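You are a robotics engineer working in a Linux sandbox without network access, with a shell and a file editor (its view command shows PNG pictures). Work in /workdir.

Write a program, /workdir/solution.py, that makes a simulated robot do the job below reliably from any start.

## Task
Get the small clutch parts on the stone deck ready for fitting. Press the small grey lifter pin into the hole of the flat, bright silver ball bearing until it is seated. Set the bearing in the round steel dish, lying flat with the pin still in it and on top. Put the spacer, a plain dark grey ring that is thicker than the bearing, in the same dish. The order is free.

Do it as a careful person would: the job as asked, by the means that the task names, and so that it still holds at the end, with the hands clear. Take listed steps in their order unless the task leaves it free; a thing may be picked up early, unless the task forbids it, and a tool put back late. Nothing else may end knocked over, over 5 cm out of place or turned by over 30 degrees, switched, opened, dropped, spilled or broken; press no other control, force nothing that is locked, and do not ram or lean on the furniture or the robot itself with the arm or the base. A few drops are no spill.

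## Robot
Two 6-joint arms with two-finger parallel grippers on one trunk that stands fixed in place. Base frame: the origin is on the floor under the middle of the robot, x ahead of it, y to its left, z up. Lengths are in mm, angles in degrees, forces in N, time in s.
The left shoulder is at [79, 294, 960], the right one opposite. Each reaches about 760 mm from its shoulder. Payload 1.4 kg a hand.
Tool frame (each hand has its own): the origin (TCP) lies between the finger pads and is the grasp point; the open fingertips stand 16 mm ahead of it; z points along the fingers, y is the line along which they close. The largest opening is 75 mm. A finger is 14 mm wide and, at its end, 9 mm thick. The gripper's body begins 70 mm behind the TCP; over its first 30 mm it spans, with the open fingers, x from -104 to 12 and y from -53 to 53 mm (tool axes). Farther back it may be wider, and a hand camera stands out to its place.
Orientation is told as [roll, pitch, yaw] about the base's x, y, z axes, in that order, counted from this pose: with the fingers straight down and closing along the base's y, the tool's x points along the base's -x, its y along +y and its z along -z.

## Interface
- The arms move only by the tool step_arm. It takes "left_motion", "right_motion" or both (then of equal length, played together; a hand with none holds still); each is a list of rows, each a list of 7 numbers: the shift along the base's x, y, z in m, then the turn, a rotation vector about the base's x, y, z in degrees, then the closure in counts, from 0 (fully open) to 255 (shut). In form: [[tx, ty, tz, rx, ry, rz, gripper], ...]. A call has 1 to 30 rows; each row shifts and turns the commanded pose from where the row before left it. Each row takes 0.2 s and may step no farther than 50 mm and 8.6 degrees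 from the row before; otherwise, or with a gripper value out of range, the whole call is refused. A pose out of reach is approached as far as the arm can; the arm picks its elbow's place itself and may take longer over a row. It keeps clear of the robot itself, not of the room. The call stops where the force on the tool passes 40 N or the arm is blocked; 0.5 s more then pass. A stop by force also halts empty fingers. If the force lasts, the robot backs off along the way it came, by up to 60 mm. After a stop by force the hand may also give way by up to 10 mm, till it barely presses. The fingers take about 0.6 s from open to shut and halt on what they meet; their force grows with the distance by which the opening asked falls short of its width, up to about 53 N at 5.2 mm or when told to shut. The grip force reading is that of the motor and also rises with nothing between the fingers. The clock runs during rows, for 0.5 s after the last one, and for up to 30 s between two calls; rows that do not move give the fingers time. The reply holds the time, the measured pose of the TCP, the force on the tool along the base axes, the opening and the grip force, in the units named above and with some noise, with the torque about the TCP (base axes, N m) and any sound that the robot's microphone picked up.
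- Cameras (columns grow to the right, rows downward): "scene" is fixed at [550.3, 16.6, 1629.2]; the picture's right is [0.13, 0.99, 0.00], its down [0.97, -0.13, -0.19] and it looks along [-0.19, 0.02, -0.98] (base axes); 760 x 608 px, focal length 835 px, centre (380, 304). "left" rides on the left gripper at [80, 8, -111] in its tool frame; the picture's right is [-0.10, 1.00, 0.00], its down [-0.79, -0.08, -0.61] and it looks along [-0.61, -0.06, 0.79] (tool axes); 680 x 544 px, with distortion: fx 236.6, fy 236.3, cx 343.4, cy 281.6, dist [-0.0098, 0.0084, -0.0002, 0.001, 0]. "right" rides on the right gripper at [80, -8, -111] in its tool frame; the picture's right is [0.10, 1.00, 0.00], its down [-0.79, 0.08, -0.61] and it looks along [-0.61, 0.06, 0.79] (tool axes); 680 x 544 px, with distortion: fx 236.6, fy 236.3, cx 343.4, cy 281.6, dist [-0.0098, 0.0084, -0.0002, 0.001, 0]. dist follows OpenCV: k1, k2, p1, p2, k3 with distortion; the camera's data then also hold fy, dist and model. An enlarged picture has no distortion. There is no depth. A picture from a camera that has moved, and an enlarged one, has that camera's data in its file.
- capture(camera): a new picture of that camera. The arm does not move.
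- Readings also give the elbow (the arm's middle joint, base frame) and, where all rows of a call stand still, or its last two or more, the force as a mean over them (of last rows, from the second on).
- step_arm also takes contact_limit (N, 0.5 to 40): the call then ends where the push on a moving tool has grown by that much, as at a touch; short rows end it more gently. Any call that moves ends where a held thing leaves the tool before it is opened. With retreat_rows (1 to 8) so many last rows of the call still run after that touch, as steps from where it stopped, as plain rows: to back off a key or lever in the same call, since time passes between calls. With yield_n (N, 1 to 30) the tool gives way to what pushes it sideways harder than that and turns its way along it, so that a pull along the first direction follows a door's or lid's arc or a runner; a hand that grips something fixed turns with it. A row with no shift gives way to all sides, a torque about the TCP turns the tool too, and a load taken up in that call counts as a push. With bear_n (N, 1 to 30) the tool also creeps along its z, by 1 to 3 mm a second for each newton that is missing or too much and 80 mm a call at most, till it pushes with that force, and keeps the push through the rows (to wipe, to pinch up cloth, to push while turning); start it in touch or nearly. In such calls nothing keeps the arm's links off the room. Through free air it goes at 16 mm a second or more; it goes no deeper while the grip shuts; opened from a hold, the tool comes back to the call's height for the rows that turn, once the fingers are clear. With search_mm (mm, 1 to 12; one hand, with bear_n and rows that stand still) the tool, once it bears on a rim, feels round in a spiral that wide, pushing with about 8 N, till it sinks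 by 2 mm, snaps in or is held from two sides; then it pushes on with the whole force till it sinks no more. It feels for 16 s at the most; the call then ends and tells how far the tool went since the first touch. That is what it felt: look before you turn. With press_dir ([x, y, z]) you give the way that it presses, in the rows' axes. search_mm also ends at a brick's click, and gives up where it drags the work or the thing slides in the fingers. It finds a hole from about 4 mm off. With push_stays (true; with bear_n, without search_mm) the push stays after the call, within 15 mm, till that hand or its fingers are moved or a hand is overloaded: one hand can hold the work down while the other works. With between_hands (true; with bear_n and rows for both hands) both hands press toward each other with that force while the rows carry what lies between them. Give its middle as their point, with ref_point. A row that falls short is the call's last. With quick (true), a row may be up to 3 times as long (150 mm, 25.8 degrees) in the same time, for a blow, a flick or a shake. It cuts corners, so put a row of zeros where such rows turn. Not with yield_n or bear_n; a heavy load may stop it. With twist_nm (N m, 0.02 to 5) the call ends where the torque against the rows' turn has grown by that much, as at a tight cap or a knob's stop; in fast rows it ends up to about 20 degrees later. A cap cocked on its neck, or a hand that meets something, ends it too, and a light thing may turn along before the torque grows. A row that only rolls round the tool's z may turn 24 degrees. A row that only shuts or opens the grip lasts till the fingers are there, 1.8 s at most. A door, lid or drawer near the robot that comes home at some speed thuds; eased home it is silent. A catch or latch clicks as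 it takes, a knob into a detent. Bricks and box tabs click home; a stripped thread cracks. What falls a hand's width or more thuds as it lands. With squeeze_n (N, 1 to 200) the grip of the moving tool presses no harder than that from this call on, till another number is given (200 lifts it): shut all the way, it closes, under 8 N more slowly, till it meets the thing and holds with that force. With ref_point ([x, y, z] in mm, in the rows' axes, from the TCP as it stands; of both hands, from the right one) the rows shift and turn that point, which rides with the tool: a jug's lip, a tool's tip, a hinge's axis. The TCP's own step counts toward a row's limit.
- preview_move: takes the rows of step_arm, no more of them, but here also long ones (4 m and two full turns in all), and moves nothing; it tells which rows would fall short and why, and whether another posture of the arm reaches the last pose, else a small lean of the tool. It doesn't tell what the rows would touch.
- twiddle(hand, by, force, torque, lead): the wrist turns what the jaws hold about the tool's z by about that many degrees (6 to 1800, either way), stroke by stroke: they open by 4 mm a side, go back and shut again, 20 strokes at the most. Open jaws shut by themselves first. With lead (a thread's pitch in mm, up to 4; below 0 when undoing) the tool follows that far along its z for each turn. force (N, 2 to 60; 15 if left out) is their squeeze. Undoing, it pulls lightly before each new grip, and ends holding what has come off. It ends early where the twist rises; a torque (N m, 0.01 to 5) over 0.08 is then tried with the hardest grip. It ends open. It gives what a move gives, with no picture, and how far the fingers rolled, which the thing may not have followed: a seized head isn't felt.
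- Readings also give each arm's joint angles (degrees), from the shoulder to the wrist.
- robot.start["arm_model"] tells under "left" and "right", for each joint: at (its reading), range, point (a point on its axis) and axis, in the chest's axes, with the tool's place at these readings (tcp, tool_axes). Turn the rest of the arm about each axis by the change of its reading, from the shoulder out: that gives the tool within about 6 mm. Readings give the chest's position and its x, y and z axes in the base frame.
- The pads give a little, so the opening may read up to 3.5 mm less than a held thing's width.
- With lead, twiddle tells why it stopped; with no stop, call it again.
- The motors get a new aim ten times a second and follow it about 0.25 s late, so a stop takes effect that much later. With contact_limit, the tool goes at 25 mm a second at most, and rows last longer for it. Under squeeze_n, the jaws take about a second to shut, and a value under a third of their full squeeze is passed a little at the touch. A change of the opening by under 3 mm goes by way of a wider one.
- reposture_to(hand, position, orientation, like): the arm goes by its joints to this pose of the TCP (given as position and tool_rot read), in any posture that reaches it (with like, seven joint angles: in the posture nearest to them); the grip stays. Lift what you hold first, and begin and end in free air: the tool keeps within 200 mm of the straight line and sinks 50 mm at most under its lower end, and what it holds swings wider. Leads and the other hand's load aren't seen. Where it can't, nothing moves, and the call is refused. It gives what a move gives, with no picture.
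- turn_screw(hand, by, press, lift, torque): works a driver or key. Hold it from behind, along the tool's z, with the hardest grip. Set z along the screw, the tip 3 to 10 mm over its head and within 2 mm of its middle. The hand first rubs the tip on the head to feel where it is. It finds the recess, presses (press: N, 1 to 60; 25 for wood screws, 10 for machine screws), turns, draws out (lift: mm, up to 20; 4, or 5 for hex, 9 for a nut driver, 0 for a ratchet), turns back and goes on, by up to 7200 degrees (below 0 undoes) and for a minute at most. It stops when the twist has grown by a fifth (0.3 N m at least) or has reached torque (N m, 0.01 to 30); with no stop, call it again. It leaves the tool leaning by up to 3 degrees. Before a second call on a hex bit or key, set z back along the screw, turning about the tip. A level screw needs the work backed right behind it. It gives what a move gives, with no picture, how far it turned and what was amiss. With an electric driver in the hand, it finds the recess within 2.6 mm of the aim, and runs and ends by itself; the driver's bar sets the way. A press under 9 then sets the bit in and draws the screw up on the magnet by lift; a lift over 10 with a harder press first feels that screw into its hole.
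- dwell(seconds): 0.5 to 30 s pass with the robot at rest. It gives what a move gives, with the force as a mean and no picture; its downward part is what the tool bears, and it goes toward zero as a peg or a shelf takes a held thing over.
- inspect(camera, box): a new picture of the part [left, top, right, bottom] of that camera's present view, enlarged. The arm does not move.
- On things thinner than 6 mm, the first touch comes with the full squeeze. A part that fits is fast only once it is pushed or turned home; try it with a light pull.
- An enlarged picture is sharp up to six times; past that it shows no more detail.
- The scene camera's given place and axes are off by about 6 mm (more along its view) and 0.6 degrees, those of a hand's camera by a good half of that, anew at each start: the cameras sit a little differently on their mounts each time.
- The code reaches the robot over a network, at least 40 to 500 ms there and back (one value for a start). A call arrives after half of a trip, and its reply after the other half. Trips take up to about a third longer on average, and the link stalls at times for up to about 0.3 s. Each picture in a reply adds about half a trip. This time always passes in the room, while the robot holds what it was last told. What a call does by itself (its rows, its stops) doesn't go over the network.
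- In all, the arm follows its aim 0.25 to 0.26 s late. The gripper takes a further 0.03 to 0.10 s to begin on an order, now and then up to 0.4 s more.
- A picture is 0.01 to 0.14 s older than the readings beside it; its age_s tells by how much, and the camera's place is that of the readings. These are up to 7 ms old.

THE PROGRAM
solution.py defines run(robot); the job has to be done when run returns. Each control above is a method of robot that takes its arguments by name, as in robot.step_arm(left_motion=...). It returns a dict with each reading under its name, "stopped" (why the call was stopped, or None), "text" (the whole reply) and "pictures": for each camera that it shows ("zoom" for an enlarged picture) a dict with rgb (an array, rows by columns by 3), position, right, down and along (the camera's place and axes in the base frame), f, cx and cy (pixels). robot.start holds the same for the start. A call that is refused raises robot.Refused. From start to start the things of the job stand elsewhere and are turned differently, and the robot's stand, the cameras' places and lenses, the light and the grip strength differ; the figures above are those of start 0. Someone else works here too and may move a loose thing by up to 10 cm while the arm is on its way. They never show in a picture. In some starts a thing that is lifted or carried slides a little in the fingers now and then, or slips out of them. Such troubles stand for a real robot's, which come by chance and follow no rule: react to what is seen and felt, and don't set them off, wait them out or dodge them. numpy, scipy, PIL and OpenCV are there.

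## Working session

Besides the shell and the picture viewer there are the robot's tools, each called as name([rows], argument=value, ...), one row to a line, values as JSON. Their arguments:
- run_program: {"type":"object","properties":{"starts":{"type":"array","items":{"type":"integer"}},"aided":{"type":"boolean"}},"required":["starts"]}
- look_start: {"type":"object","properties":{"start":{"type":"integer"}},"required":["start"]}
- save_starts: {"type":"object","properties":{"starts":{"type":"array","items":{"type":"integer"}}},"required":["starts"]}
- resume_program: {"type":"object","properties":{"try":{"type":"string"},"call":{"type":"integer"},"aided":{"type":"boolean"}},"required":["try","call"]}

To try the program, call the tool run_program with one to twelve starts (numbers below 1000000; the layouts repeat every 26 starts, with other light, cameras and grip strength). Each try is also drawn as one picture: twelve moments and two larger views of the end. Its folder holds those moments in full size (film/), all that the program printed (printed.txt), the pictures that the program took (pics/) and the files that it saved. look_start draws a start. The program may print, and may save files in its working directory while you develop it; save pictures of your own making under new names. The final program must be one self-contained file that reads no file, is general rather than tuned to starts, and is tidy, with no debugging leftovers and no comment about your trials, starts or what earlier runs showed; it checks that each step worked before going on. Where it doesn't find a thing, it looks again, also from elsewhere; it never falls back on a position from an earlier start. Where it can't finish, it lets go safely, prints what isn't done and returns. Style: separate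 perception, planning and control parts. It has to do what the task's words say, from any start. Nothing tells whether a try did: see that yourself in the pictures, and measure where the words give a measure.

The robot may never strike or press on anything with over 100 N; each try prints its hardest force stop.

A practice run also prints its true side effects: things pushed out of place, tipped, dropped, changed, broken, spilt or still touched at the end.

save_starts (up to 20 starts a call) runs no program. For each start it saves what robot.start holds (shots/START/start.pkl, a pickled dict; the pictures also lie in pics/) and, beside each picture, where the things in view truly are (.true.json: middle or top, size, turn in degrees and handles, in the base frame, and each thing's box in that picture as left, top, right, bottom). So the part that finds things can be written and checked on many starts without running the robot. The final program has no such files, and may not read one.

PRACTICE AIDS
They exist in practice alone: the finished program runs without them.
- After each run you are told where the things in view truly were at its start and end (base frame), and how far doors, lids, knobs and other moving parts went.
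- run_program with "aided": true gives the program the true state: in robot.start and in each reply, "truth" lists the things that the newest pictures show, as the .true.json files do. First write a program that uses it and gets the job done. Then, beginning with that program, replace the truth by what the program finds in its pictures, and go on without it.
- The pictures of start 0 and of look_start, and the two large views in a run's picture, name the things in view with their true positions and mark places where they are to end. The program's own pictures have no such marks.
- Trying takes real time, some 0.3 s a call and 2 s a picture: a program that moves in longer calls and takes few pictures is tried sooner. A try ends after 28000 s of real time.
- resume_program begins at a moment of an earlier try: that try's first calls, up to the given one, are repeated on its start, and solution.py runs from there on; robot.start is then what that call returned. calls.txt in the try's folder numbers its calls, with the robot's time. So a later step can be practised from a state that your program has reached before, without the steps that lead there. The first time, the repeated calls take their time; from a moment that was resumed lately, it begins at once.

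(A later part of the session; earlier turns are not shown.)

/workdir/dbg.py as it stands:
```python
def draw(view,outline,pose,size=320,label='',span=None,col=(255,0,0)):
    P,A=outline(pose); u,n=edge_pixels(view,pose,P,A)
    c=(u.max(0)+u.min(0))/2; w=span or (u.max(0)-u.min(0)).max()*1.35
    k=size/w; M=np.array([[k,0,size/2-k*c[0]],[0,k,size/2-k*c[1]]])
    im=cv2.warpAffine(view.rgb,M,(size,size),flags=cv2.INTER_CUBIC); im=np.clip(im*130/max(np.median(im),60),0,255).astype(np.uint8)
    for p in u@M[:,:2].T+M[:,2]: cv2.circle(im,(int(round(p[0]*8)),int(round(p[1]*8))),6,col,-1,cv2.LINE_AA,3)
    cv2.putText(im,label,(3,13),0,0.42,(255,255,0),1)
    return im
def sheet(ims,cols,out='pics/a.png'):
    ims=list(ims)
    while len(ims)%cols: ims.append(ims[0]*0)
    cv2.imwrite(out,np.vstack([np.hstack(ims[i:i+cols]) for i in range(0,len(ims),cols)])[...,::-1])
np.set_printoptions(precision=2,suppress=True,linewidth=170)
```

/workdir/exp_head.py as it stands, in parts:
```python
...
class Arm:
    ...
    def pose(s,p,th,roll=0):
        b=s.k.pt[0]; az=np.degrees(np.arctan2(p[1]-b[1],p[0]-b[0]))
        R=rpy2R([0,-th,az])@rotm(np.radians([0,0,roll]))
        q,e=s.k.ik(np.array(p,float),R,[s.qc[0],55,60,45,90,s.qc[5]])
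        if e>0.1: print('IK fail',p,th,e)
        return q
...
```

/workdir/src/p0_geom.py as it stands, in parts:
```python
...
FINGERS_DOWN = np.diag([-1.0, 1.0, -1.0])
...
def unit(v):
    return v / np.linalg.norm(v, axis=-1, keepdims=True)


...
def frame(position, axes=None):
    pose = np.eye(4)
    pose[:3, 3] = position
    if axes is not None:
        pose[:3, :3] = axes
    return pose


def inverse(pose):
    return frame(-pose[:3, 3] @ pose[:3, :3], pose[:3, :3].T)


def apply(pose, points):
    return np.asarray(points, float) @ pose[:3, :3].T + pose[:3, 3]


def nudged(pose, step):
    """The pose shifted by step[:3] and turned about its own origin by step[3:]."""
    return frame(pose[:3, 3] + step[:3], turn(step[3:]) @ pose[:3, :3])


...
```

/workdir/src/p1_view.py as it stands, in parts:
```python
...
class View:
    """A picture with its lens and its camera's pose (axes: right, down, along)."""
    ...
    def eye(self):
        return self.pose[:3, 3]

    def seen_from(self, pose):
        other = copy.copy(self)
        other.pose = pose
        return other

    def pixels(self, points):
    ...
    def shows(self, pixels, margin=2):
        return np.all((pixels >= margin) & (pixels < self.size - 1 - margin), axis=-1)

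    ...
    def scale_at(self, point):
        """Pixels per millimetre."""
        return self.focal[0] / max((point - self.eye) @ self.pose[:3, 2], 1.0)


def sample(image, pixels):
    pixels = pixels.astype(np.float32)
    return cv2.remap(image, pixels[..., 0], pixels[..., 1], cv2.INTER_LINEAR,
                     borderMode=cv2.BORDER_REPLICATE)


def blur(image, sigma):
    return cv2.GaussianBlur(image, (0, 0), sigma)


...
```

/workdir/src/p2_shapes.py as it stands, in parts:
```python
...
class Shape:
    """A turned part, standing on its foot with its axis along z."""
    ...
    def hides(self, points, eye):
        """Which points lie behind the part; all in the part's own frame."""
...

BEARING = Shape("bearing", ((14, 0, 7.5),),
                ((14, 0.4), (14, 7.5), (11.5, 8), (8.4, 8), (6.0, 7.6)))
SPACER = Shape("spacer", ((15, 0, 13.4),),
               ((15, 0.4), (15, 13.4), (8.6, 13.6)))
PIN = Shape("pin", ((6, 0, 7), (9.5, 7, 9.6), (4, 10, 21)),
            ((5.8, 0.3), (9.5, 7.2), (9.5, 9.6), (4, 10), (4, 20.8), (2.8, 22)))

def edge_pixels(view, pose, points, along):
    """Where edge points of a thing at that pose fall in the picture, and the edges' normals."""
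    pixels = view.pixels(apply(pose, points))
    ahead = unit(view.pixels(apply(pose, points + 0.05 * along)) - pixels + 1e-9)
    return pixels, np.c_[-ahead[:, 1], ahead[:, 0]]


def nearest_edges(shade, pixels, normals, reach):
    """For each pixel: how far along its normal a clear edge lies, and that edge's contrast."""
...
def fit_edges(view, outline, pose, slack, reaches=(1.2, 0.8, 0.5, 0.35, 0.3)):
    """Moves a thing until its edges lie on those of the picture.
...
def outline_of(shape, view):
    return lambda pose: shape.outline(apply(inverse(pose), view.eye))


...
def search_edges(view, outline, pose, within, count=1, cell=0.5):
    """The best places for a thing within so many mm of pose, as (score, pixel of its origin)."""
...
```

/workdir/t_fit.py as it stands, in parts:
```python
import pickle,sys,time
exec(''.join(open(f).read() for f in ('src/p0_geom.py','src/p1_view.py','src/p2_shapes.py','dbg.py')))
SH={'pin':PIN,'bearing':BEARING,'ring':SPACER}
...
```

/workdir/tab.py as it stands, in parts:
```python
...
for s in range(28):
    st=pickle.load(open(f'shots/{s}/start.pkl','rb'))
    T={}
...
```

View /workdir/pics/a.png

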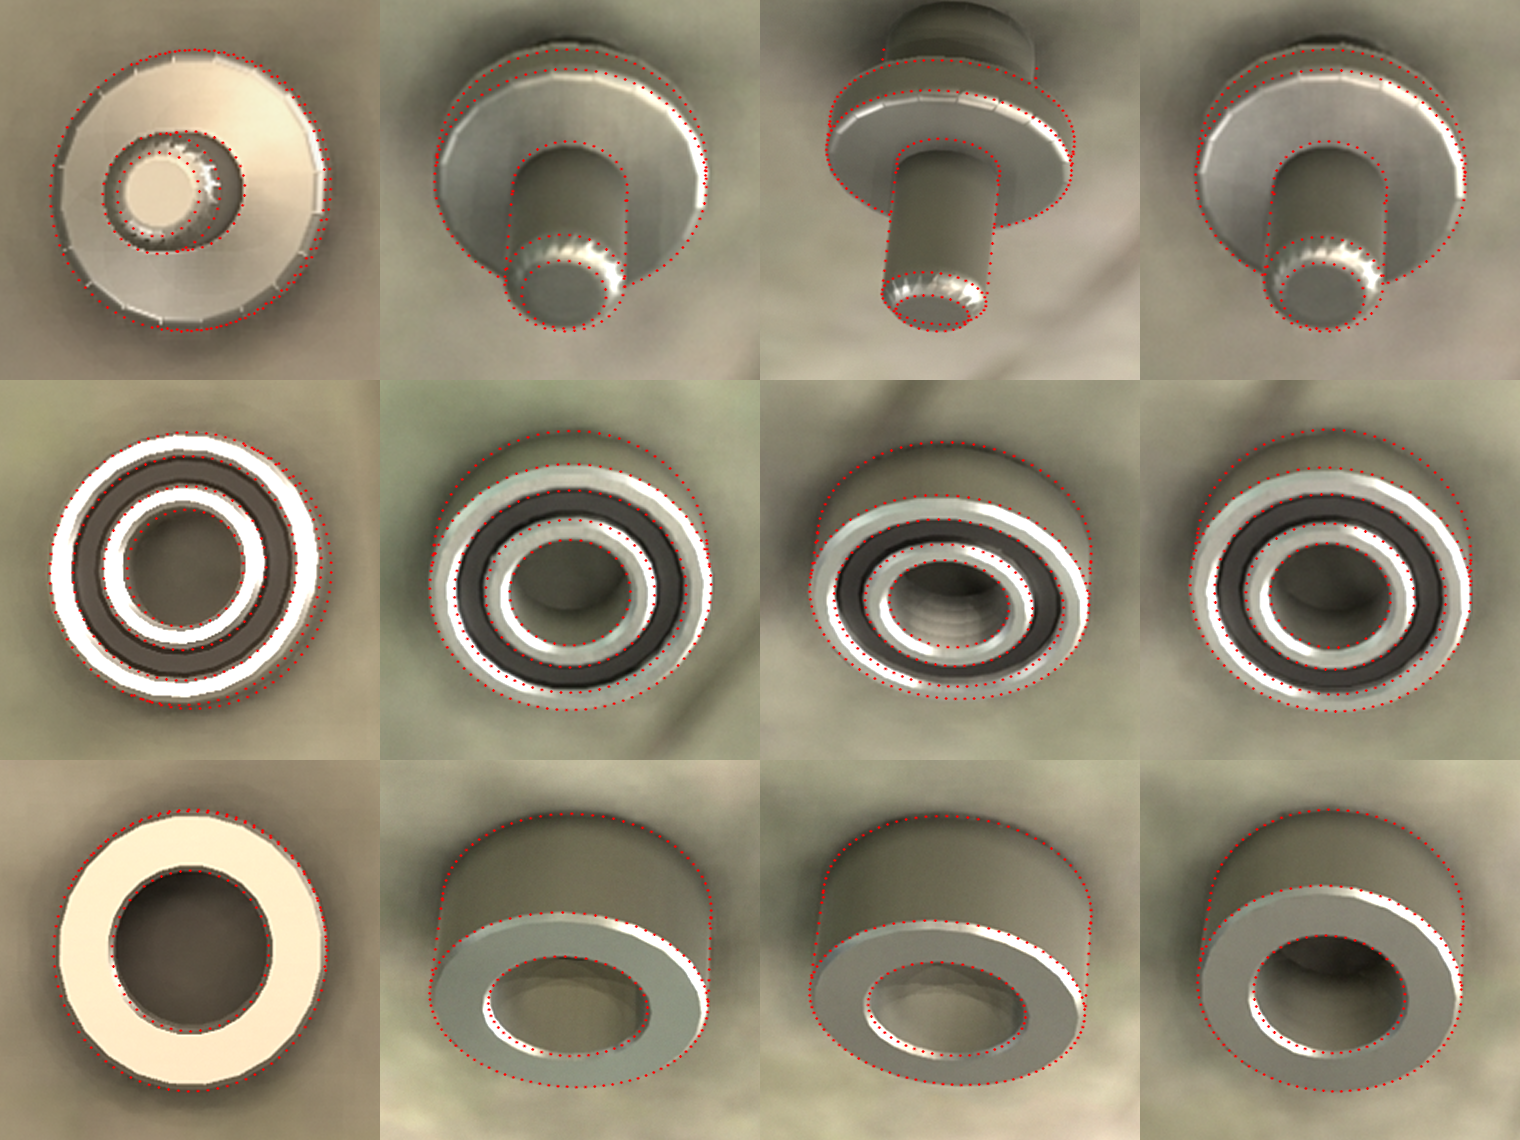

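```bash
cd /workdir; cat > t_shape.py <<'E'
import pickle,sys,time
exec(''.join(open(f).read() for f in ('src/p0_geom.py','src/p1_view.py','src/p2_shapes.py','dbg.py')))
O=[]
for r,n,c,d,p,s in pickle.load(open('obs.pkl','rb')):
    v=View.__new__(View); v.__dict__=d
    if s>0.4 and c!='scene': O.append([r,n,v,p])
# score map over (r,z) of each circle: oriented edge strength, pooled over views
def scoremap(n,S,rs,zs):
    M=np.zeros((len(zs),len(rs))); W=np.zeros_like(M)
    for r,nn,v,p in O:
        if nn!=n: continue
        sh=blur(v.shade,.8); eye=apply(inverse(p),v.eye)
        a=np.linspace(0,2*np.pi,60,endpoint=False); A=np.c_[-np.sin(a),np.cos(a),0*a]
        for i,z in enumerate(zs):
            P=np.vstack([np.c_[r*np.cos(a),r*np.sin(a),z+0*a] for r in rs])
            u,nr=edge_pixels(v,p,P,np.tile(A,(len(rs),1)))
            g=np.linalg.norm(sample(sh,(u+.5*nr)[None])-sample(sh,(u-.5*nr)[None]),axis=2)[0]
            vis=~S.hides(P*[1.06,1.06,1]+[0,0,.4],eye)
            M[i]+=(np.minimum(g,.15)*vis).reshape(len(rs),-1).sum(1); W[i]+=vis.reshape(len(rs),-1).sum(1)
    return M/(W+100)
ims=[]
for n,S in (('pin',PIN),('bearing',BEARING),('ring',SPACER)):
    for o in O:
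        if o[1]==n:
            o[3]=fit_edges(o[2],outline_of(S,o[2]),o[3],[5,5,3,.05,.05,.01])[0]
    rs=np.arange(1,16.5,.1); zs=np.arange(-1,S.height+1.6,.1)
    M=scoremap(n,S,rs,zs)
    from scipy.ndimage import maximum_filter
    pk=np.argwhere((M==maximum_filter(M,7))&(M>0.035)); print(n,[(round(rs[j],1),round(zs[i],1),round(M[i,j],3)) for i,j in pk].__repr__().replace('np.float64',''))
    im=cv2.resize(np.clip(M[::-1]*2200,0,255).astype(np.uint8),None,fx=3,fy=3); im=np.pad(im,((760-len(im),0),(0,5))); ims.append(np.dstack([im]*3))
sheet(ims,3)
E
python3 t_shape.py
```

```text
pin [((7.3), (-1.0), (0.041)), ((5.4), (-0.5), (0.079)), ((7.6), (2.3), (0.065)), ((6.0), (3.3), (0.037)), ((8.2), (3.4), (0.061)), ((9.5), (6.2), (0.079)), ((9.3), (6.8), (0.079)), ((8.9), (8.7), (0.105)), ((9.4), (9.6), (0.115)), ((3.9), (10.7), (0.1)), ((7.2), (13.7), (0.039)), ((6.6), (14.8), (0.05)), ((4.2), (16.6), (0.041)), ((5.5), (17.7), (0.037)), ((3.6), (21.2), (0.112)), ((2.8), (22.1), (0.118))]
bearing [((13.8), (-0.0), (0.074)), ((14.1), (1.3), (0.065)), ((14.1), (3.0), (0.073)), ((15.4), (3.0), (0.056)), ((15.2), (3.5), (0.056)), ((15.7), (4.5), (0.052)), ((14.2), (5.1), (0.068)), ((13.3), (6.6), (0.09)), ((1.0), (7.0), (0.035)), ((11.4), (7.7), (0.132)), ((6.2), (7.8), (0.131)), ((8.5), (7.8), (0.132)), ((13.9), (7.9), (0.121)), ((1.7), (8.0), (0.038)), ((1.0), (8.4), (0.042)), ((12.0), (8.5), (0.113)), ((13.4), (8.5), (0.096)), ((6.7), (8.6), (0.11)), ((2.5), (8.7), (0.043)), ((1.9), (9.4), (0.043)), ((1.0), (9.5), (0.04)), ((7.1), (9.5), (0.101)), ((10.1), (9.5), (0.094))]
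ring [((14.5), (-0.7), (0.071)), ((15.1), (2.2), (0.039)), ((14.1), (12.3), (0.073)), ((8.3), (13.3), (0.118)), ((14.9), (13.4), (0.101)), ((9.0), (13.9), (0.105)), ((14.3), (13.9), (0.09))]
```

View /workdir/pics/a.png

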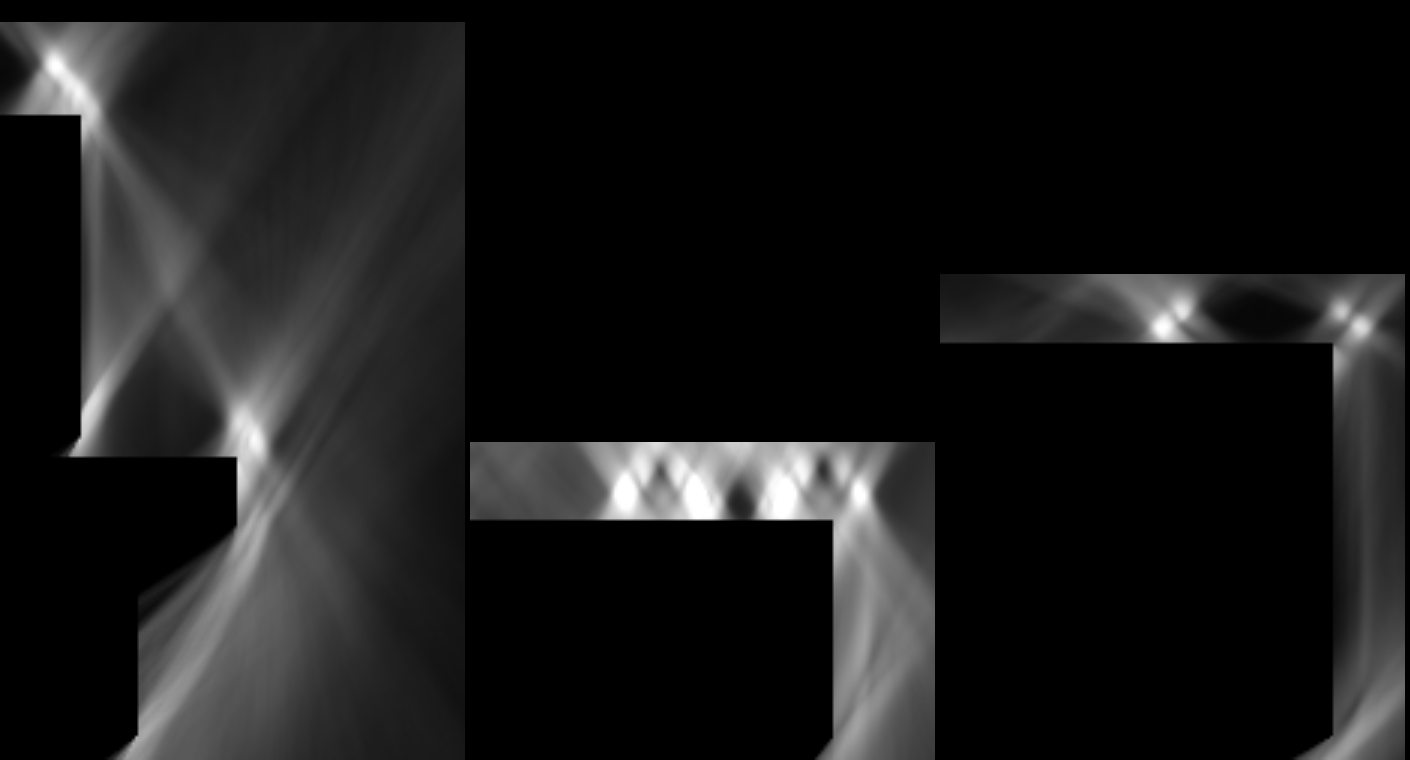

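```bash
cd /workdir; python3 - <<'E'
s=open('src/p2_shapes.py').read()
a=s.index('BEARING = Shape'); b=s.index('def edge_pixels')
s=s[:a]+'''BEARING = Shape("bearing", ((13.9, 0, 7.2),),
                ((13.7, -0.2), (13.9, 7.4), (11.4, 7.35), (8.5, 7.35), (6.2, 7.35)))
SPACER = Shape("spacer", ((14.9, 0, 13.2),),
               ((14.6, -0.3), (14.9, 13.4), (14.3, 14), (9.0, 14), (8.35, 13.4)))
PIN = Shape("pin", ((5.9, 0, 7), (9.4, 7, 9.5), (3.95, 9.5, 20.8)),
            ((5.5, -0.2), (9.4, 6.9), (9.4, 9.5), (3.95, 10.4), (3.9, 20.9), (2.8, 22)))


'''+s[b:]
open('src/p2_shapes.py','w').write(s)
E
python3 t_fit.py | grep -v scene | awk '{print $1,$3,$5,$(NF-2),$NF}' | paste - - - -; python3 t_shape.py
cat > t_fing.py <<'E'
import pickle,sys,time
exec(''.join(open(f).read() for f in ('src/p0_geom.py','src/p1_view.py','src/p2_shapes.py','dbg.py')))
def tool(m,h): return frame(m[h+'_position'],Rotation.from_euler('xyz',m[h+'_tool_rot'],degrees=True).as_matrix()@FINGERS_DOWN)
V=[]
for run in '008_start0 008_start1 008_start6 008_start11'.split():
    d=pickle.load(open(f'runs/{run}/log.pkl','rb'))
    for h in ('left','right'):
        Z=[l for l in d['log'] if l['kind']=='pic' and l['cam']==h and 'zoom' in l['rep']['pictures']][-4:]
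        for l in Z:
            v=View(l['rep']['pictures']['zoom']); v=v.seen_from(inverse(tool(l['move'],h))@v.pose)
            V.append((run,h,l['move'][h+'_finger_gap'],v))
# silhouette of dark fingers, row by row
from scipy.ndimage import label
def sil(v):
    g=v.rgb.mean(2); row0=np.median(g[:150]); 
    sat=v.rgb.max(2)-v.rgb.min(2)
    return g,row0
pickle.dump([(r,h,g,v.__dict__) for r,h,g,v in V],open('fing.pkl','wb'))
PL=np.array([[7,0.6,16],[7,2.2,15.5],[8.5,6.5,-3],[10,17,-30]])
def fo(gap,PL=PL):
    P=[];A=[]
    for s in (-1,1):
        Q=(PL+[0,gap/2,0])*[1,s,1]
        for a,b,n in zip(Q[:-1],Q[1:],(4,20,20)):
            P+=[a+(b-a)*t for t in (np.arange(n)+.5)/n]; A+=[unit(b-a)]*n
    return lambda pose:(np.array(P),np.array(A))
sheet([draw(v,fo(g),np.eye(4),400,f'{r} {h} {g}',span=None) for r,h,g,v in V[:4]+V[12:20]],4)
E
python3 t_fing.py
```

```text
008_start0 pin 0.65 ] 63	008_start0 pin 0.66 -1.15] 60	008_start0 pin 0.60 ] 59	008_start0 pin 0.72 0.48] 45
008_start0 bearing 0.89 -0.46] 65	008_start0 bearing 0.88 -0.16] 63	008_start0 bearing 0.85 -0.04] 63	008_start0 bearing 0.86 0.14] 49
008_start0 ring 0.81 0.33] 50	008_start0 ring 0.89 0.49] 45	008_start0 ring 0.89 0.49] 43	008_start0 ring 0.82 0.19] 27
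008_start1 pin 0.58 0.83] 61	008_start1 pin 0.60 -1.09] 58	008_start1 pin 0.72 0.76] 57	008_start1 pin 0.74 0.34] 44
008_start1 bearing 0.91 ] 48	008_start1 bearing 0.92 -0.58] 43	008_start1 ring 0.91 -0.73] 42	008_start1 ring 0.90 -0.54] 34
008_start1 ring 0.87 -0.49] 30	008_start6 pin 0.67 -0.69] 62	008_start6 pin 0.63 -0.66] 58	008_start6 pin 0.61 -0.59] 58
008_start6 pin 0.72 0.31] 44	008_start6 bearing 0.93 ] 63	008_start6 bearing 0.90 -0.01] 62	008_start6 bearing 0.86 0.05] 61
008_start6 bearing 0.91 0.11] 48	008_start6 ring 0.94 0.25] 40	008_start6 ring 0.87 0.14] 31	008_start6 ring 0.85 -0.01] 27
008_start11 pin 0.66 -1.23] 61	008_start11 pin 0.70 ] 58	008_start11 pin 0.68 ] 57	008_start11 pin 0.76 0.58] 46
008_start11 bearing 0.92 -1.03] 62	008_start11 bearing 0.92 ] 59	008_start11 bearing 0.92 -0.34] 58	008_start11 bearing 0.90 -0.12] 47
008_start11 ring 0.81 -0.11] 57	008_start11 ring 0.86 -0.29] 52	008_start11 ring 0.88 -0.18] 51	008_start11 ring 0.93 0.02] 39
009_start11 pin 0.74 -0.06] 35			
pin [((5.3), (-0.5), (0.088)), ((7.3), (0.1), (0.043)), ((6.9), (1.4), (0.068)), ((5.5), (2.8), (0.042)), ((9.7), (2.8), (0.043)), ((6.2), (3.3), (0.043)), ((8.2), (3.3), (0.061)), ((7.5), (4.8), (0.047)), ((7.8), (5.3), (0.047)), ((9.3), (6.7), (0.084)), ((10.7), (7.0), (0.041)), ((10.2), (7.6), (0.06)), ((8.8), (8.6), (0.102)), ((9.4), (9.6), (0.115)), ((8.9), (10.2), (0.104)), ((4.0), (10.8), (0.101)), ((7.5), (13.1), (0.037)), ((6.6), (14.6), (0.048)), ((3.5), (21.1), (0.111)), ((2.8), (22.1), (0.119))]
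bearing [((13.8), (-0.2), (0.074)), ((14.0), (0.8), (0.069)), ((14.0), (2.5), (0.074)), ((15.1), (3.1), (0.056)), ((15.7), (4.3), (0.051)), ((14.2), (4.7), (0.07)), ((13.3), (6.3), (0.094)), ((4.3), (6.7), (0.038)), ((12.7), (7.0), (0.071)), ((11.4), (7.3), (0.134)), ((6.1), (7.4), (0.133)), ((8.5), (7.4), (0.134)), ((13.9), (7.4), (0.126)), ((1.8), (7.5), (0.038)), ((1.0), (7.9), (0.042)), ((12.0), (8.0), (0.117)), ((6.7), (8.1), (0.113)), ((7.9), (8.1), (0.115)), ((13.3), (8.1), (0.1)), ((2.7), (8.4), (0.044)), ((1.0), (8.9), (0.038)), ((1.9), (8.9), (0.042)), ((9.9), (8.9), (0.092))]
ring [((13.8), (-1.0), (0.078)), ((14.4), (-0.6), (0.079)), ((14.6), (1.3), (0.038)), ((15.0), (2.3), (0.041)), ((14.0), (12.4), (0.072)), ((8.4), (13.5), (0.13)), ((14.9), (13.5), (0.104)), ((9.0), (14.0), (0.116)), ((14.3), (14.0), (0.105)), ((6.6), (15.5), (0.054))]
```

View /workdir/pics/a.png

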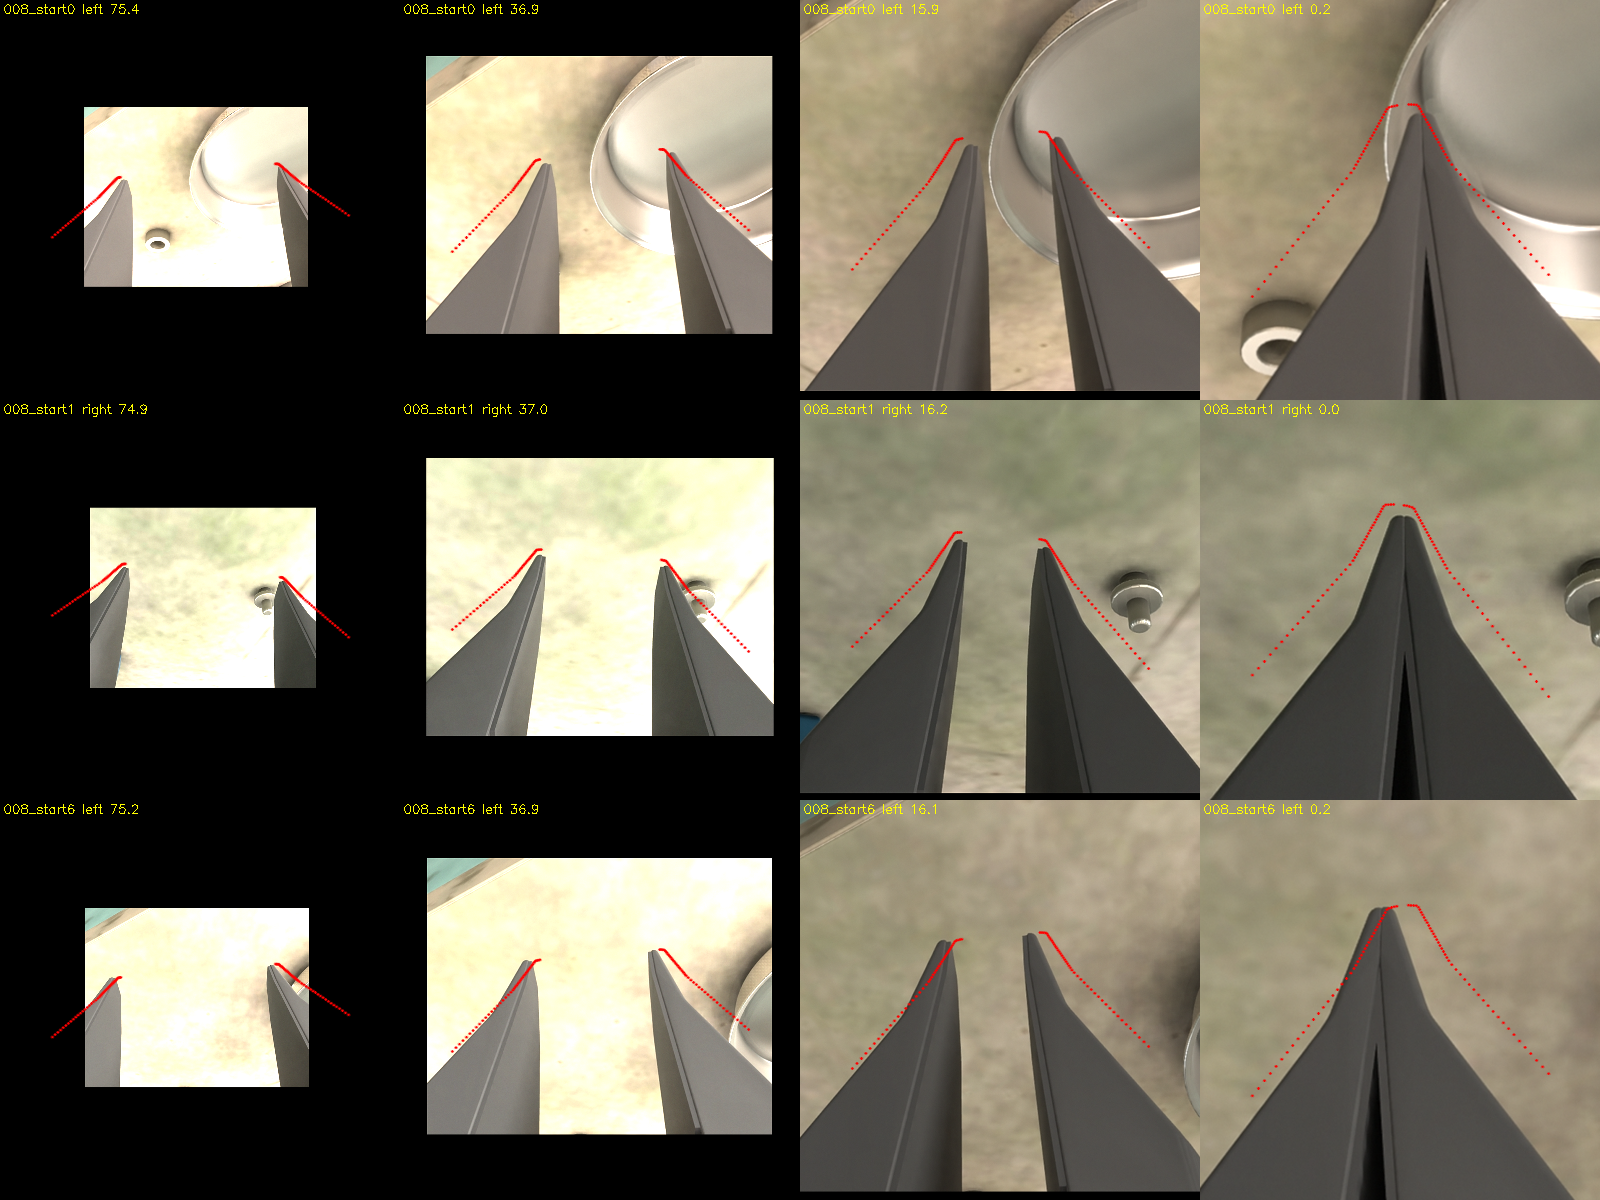

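```bash
cd /workdir; cat > t_fing2.py <<'E'
import pickle,sys,time
exec(''.join(open(f).read() for f in ('src/p0_geom.py','src/p1_view.py','src/p2_shapes.py','dbg.py')))
V=[]
for r,h,g,d in pickle.load(open('fing.pkl','rb')):
    v=View.__new__(View); v.__dict__=d; V.append((r,h,g,v))
def fo(gap,PL):
    P=[];A=[]
    for s in (-1,1):
        Q=(PL+[0,gap/2,0])*[1,s,1]
        for a,b,n in zip(Q[:-1],Q[1:],(3,3,20,20)):
            P+=[a+(b-a)*t for t in (np.arange(n)+.5)/n]; A+=[unit(b-a)]*n
    return lambda pose:(np.array(P),np.array(A))
PL=np.array([[6,0.3,15.6],[6,1.3,15.6],[6,2.1,14],[9,6.0,-11],[11,14,-30]]); PL0=PL.copy()
off=np.zeros((8,6))
for m in range(8):
    r,h,g,v=V[4*m+2]; sc,px=search_edges(v,fo(g,PL),np.eye(4),6)[0]
    d=(px-v.pixels(np.zeros(3)))/v.scale_at(np.zeros(3)); off[m,:3]=v.pose[:3,:2]@d
for reach in (10,8,6,5,4,3,3,2):
    D=[]
    for i,(r,h,g,v) in enumerate(V):
        P,A=fo(g,PL)(0); u,n=edge_pixels(v,nudged(np.eye(4),off[i//4]),P,A)
        o,c=nearest_edges(blur(v.shade,1.5),u,n,reach); w=np.clip((c-.08)/.05,0,1)*v.shows(u)
        D.append((u+o[:,None]*n,n,w))
    def res(x):
        PL=x[:15].reshape(5,3); off=x[15:].reshape(8,6); R=[(off[:,:3]/3).ravel(),(off[:,3:]/.35).ravel(),(PL-PL0).ravel()/np.r_[[5,.1,5],[5,5,5]*3,[5,5,.1]]]
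        for i,(r,h,g,v) in enumerate(V):
            t,n,w=D[i]; u=v.pixels(apply(nudged(np.eye(4),off[i//4]),fo(g,PL)(0)[0])); R.append(((u-t)*n).sum(1)*w)
        return np.concatenate(R)
    s=least_squares(res,np.r_[PL.ravel(),off.ravel()],loss='soft_l1',f_scale=1,max_nfev=8); PL=s.x[:15].reshape(5,3); off=s.x[15:].reshape(8,6)
print(PL,off,np.median(abs(s.fun)),sep='\n')
sheet([draw(v,fo(g,PL),nudged(np.eye(4),off[i//4]),400,f'{r} {h} {g}') for i,(r,h,g,v) in enumerate(V) if i in (1,2,3,12,13,14,15,16)],4)
def tool(m,h): return frame(m[h+'_position'],Rotation.from_euler('xyz',m[h+'_tool_rot'],degrees=True).as_matrix()@FINGERS_DOWN)
A=[]
for s in range(40):
    st=pickle.load(open(f'shots/{s}/start.pkl','rb'))
    for h in ('left','right'):
        v=View(st['pictures'][h]); v=v.seen_from(inverse(tool(st,h))@v.pose); o=fo(st[h+'_finger_gap'],PL)
        sc,px=search_edges(v,o,np.eye(4),7)[0]; d=(px-v.pixels(np.zeros(3)))/v.scale_at(np.zeros(3))
        p,sh=fit_edges(v,o,frame(v.pose[:3,:2]@d),[5,5,5,.35,.35,.35],(2,1.5,1,1,1)); A.append([*p[:3,3],sh])
A=np.array(A); ok=A[:,3]>.7; print(ok.sum(),A[ok].mean(0),A[ok].std(0),np.abs(A[ok]).max(0)); print(A[::2][ok[::2]].mean(0),A[1::2][ok[1::2]].mean(0)); print(A[[0,1,2,3,12,13,22,23]])
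E
python3 t_fing2.py
```

```text
[[  7.11   0.3   12.28]
 [  7.63   1.14  11.85]
 [  7.48   1.87  11.48]
 [  8.02   6.05 -14.46]
 [ 10.42  10.79 -30.  ]]
[[ 1.38  3.21 -1.89  0.07  0.   -0.19]
 [-2.91  1.82 -0.64 -0.58 -0.22  0.31]
 [-4.2  -1.37  1.29  0.52 -0.   -0.06]
 [-0.38  0.64  0.49 -0.47 -0.25  0.07]
 [ 3.19 -2.44 -2.43  0.01  0.21  0.04]
 [ 0.77  3.11 -5.34 -0.97 -0.24 -0.32]
 [ 2.41 -0.34  3.29  0.08  0.37  0.33]
 [-0.23 -0.5  -2.56 -0.22  0.19  0.57]]
0.29780734481189586
78 [ 0.38  0.12 -0.89  0.87] [2.49 2.   1.65 0.05] [6.8  5.74 5.27 0.95]
[ 0.5   0.1  -0.81  0.88] [ 0.27  0.13 -0.98  0.87]
[[-0.6   2.59 -0.33  0.9 ]
 [-3.01  1.71 -1.64  0.88]
 [-3.46 -1.15 -1.41  0.84]
 [-0.47  0.43 -0.82  0.89]
 [ 1.71 -2.94 -1.41  0.89]
 [-0.79  4.33 -3.43  0.6 ]
 [ 2.58 -0.35  0.61  0.82]
 [-0.97 -0.94 -2.32  0.87]]
```

View /workdir/pics/a.png

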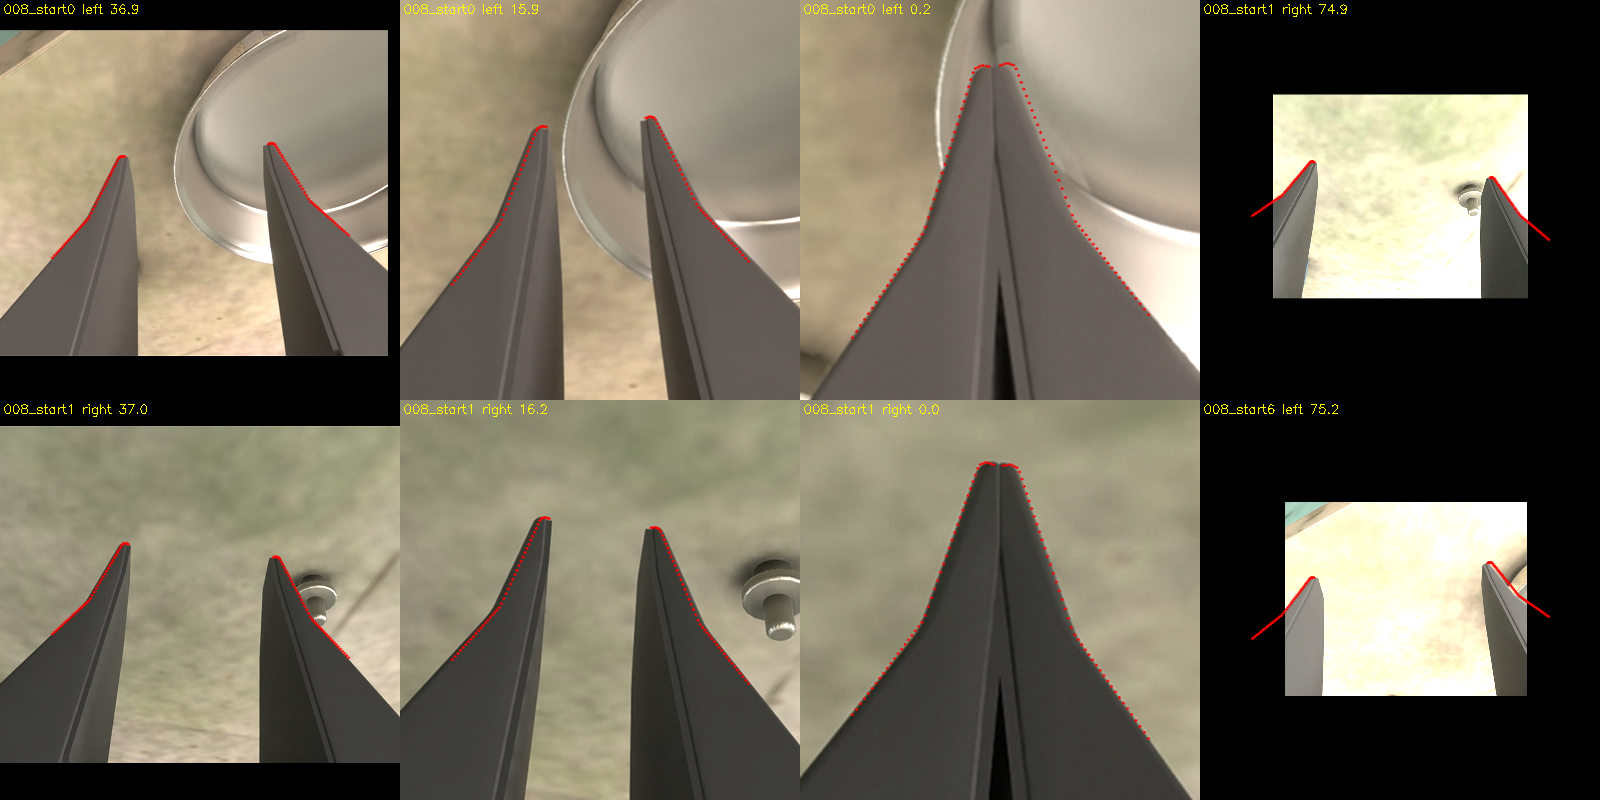

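```bash
cd /workdir; sed -i 's/w=np.clip((c-.08)\/.05,0,1)\*v.shows(u)/w=np.clip((c-.08)\/.05,0,1)*v.shows(u)*(g>5)/; s/PL=np.array(\[\[6,0.3,15.6\],\[6,1.3,15.6\],\[6,2.1,14\],\[9,6.0,-11\],\[11,14,-30\]\])/PL=np.array([[6,1.2,15.6],[6,2.3,15.6],[6,3.2,14],[8,7.0,-11],[10,13,-30]])/' t_fing2.py; python3 t_fing2.py
```

```text
[[  8.42   1.21  10.69]
 [  5.87   2.44  14.67]
 [  5.58   3.    14.11]
 [  5.72   7.59 -12.12]
 [  6.01  14.79 -30.  ]]
[[ 0.4   2.77 -0.61  0.41 -0.4   0.32]
 [-3.17  2.2  -0.42 -0.22 -0.03  0.55]
 [-4.32 -1.59  1.44  0.41 -0.1  -0.2 ]
 [-0.4   0.66  0.11 -0.12 -0.14 -0.06]
 [ 1.89 -3.17 -0.21  0.07  0.02  0.48]
 [ 0.56  3.24 -5.07 -0.43  0.06 -0.33]
 [ 2.21 -0.62  3.63 -0.03  0.37  0.54]
 [-0.57 -0.57 -2.25  0.11  0.28  0.11]]
0.11194714363656269
78 [0.16 0.11 0.54 0.98] [2.53 2.08 1.83 0.02] [6.65 5.72 4.77 1.  ]
[ 0.24 -0.17  0.73  0.98] [0.08 0.4  0.35 0.98]
[[-0.93  2.44  1.37  0.99]
 [-3.15  1.93 -1.08  0.99]
 [-3.89 -1.4   0.09  1.  ]
 [-0.69  0.69  0.48  1.  ]
 [ 1.41 -3.33  0.38  0.96]
 [ 0.35  3.48 -3.91  0.97]
 [ 2.3  -0.68  2.4   0.97]
 [-1.16 -0.72 -1.41  1.  ]]
```

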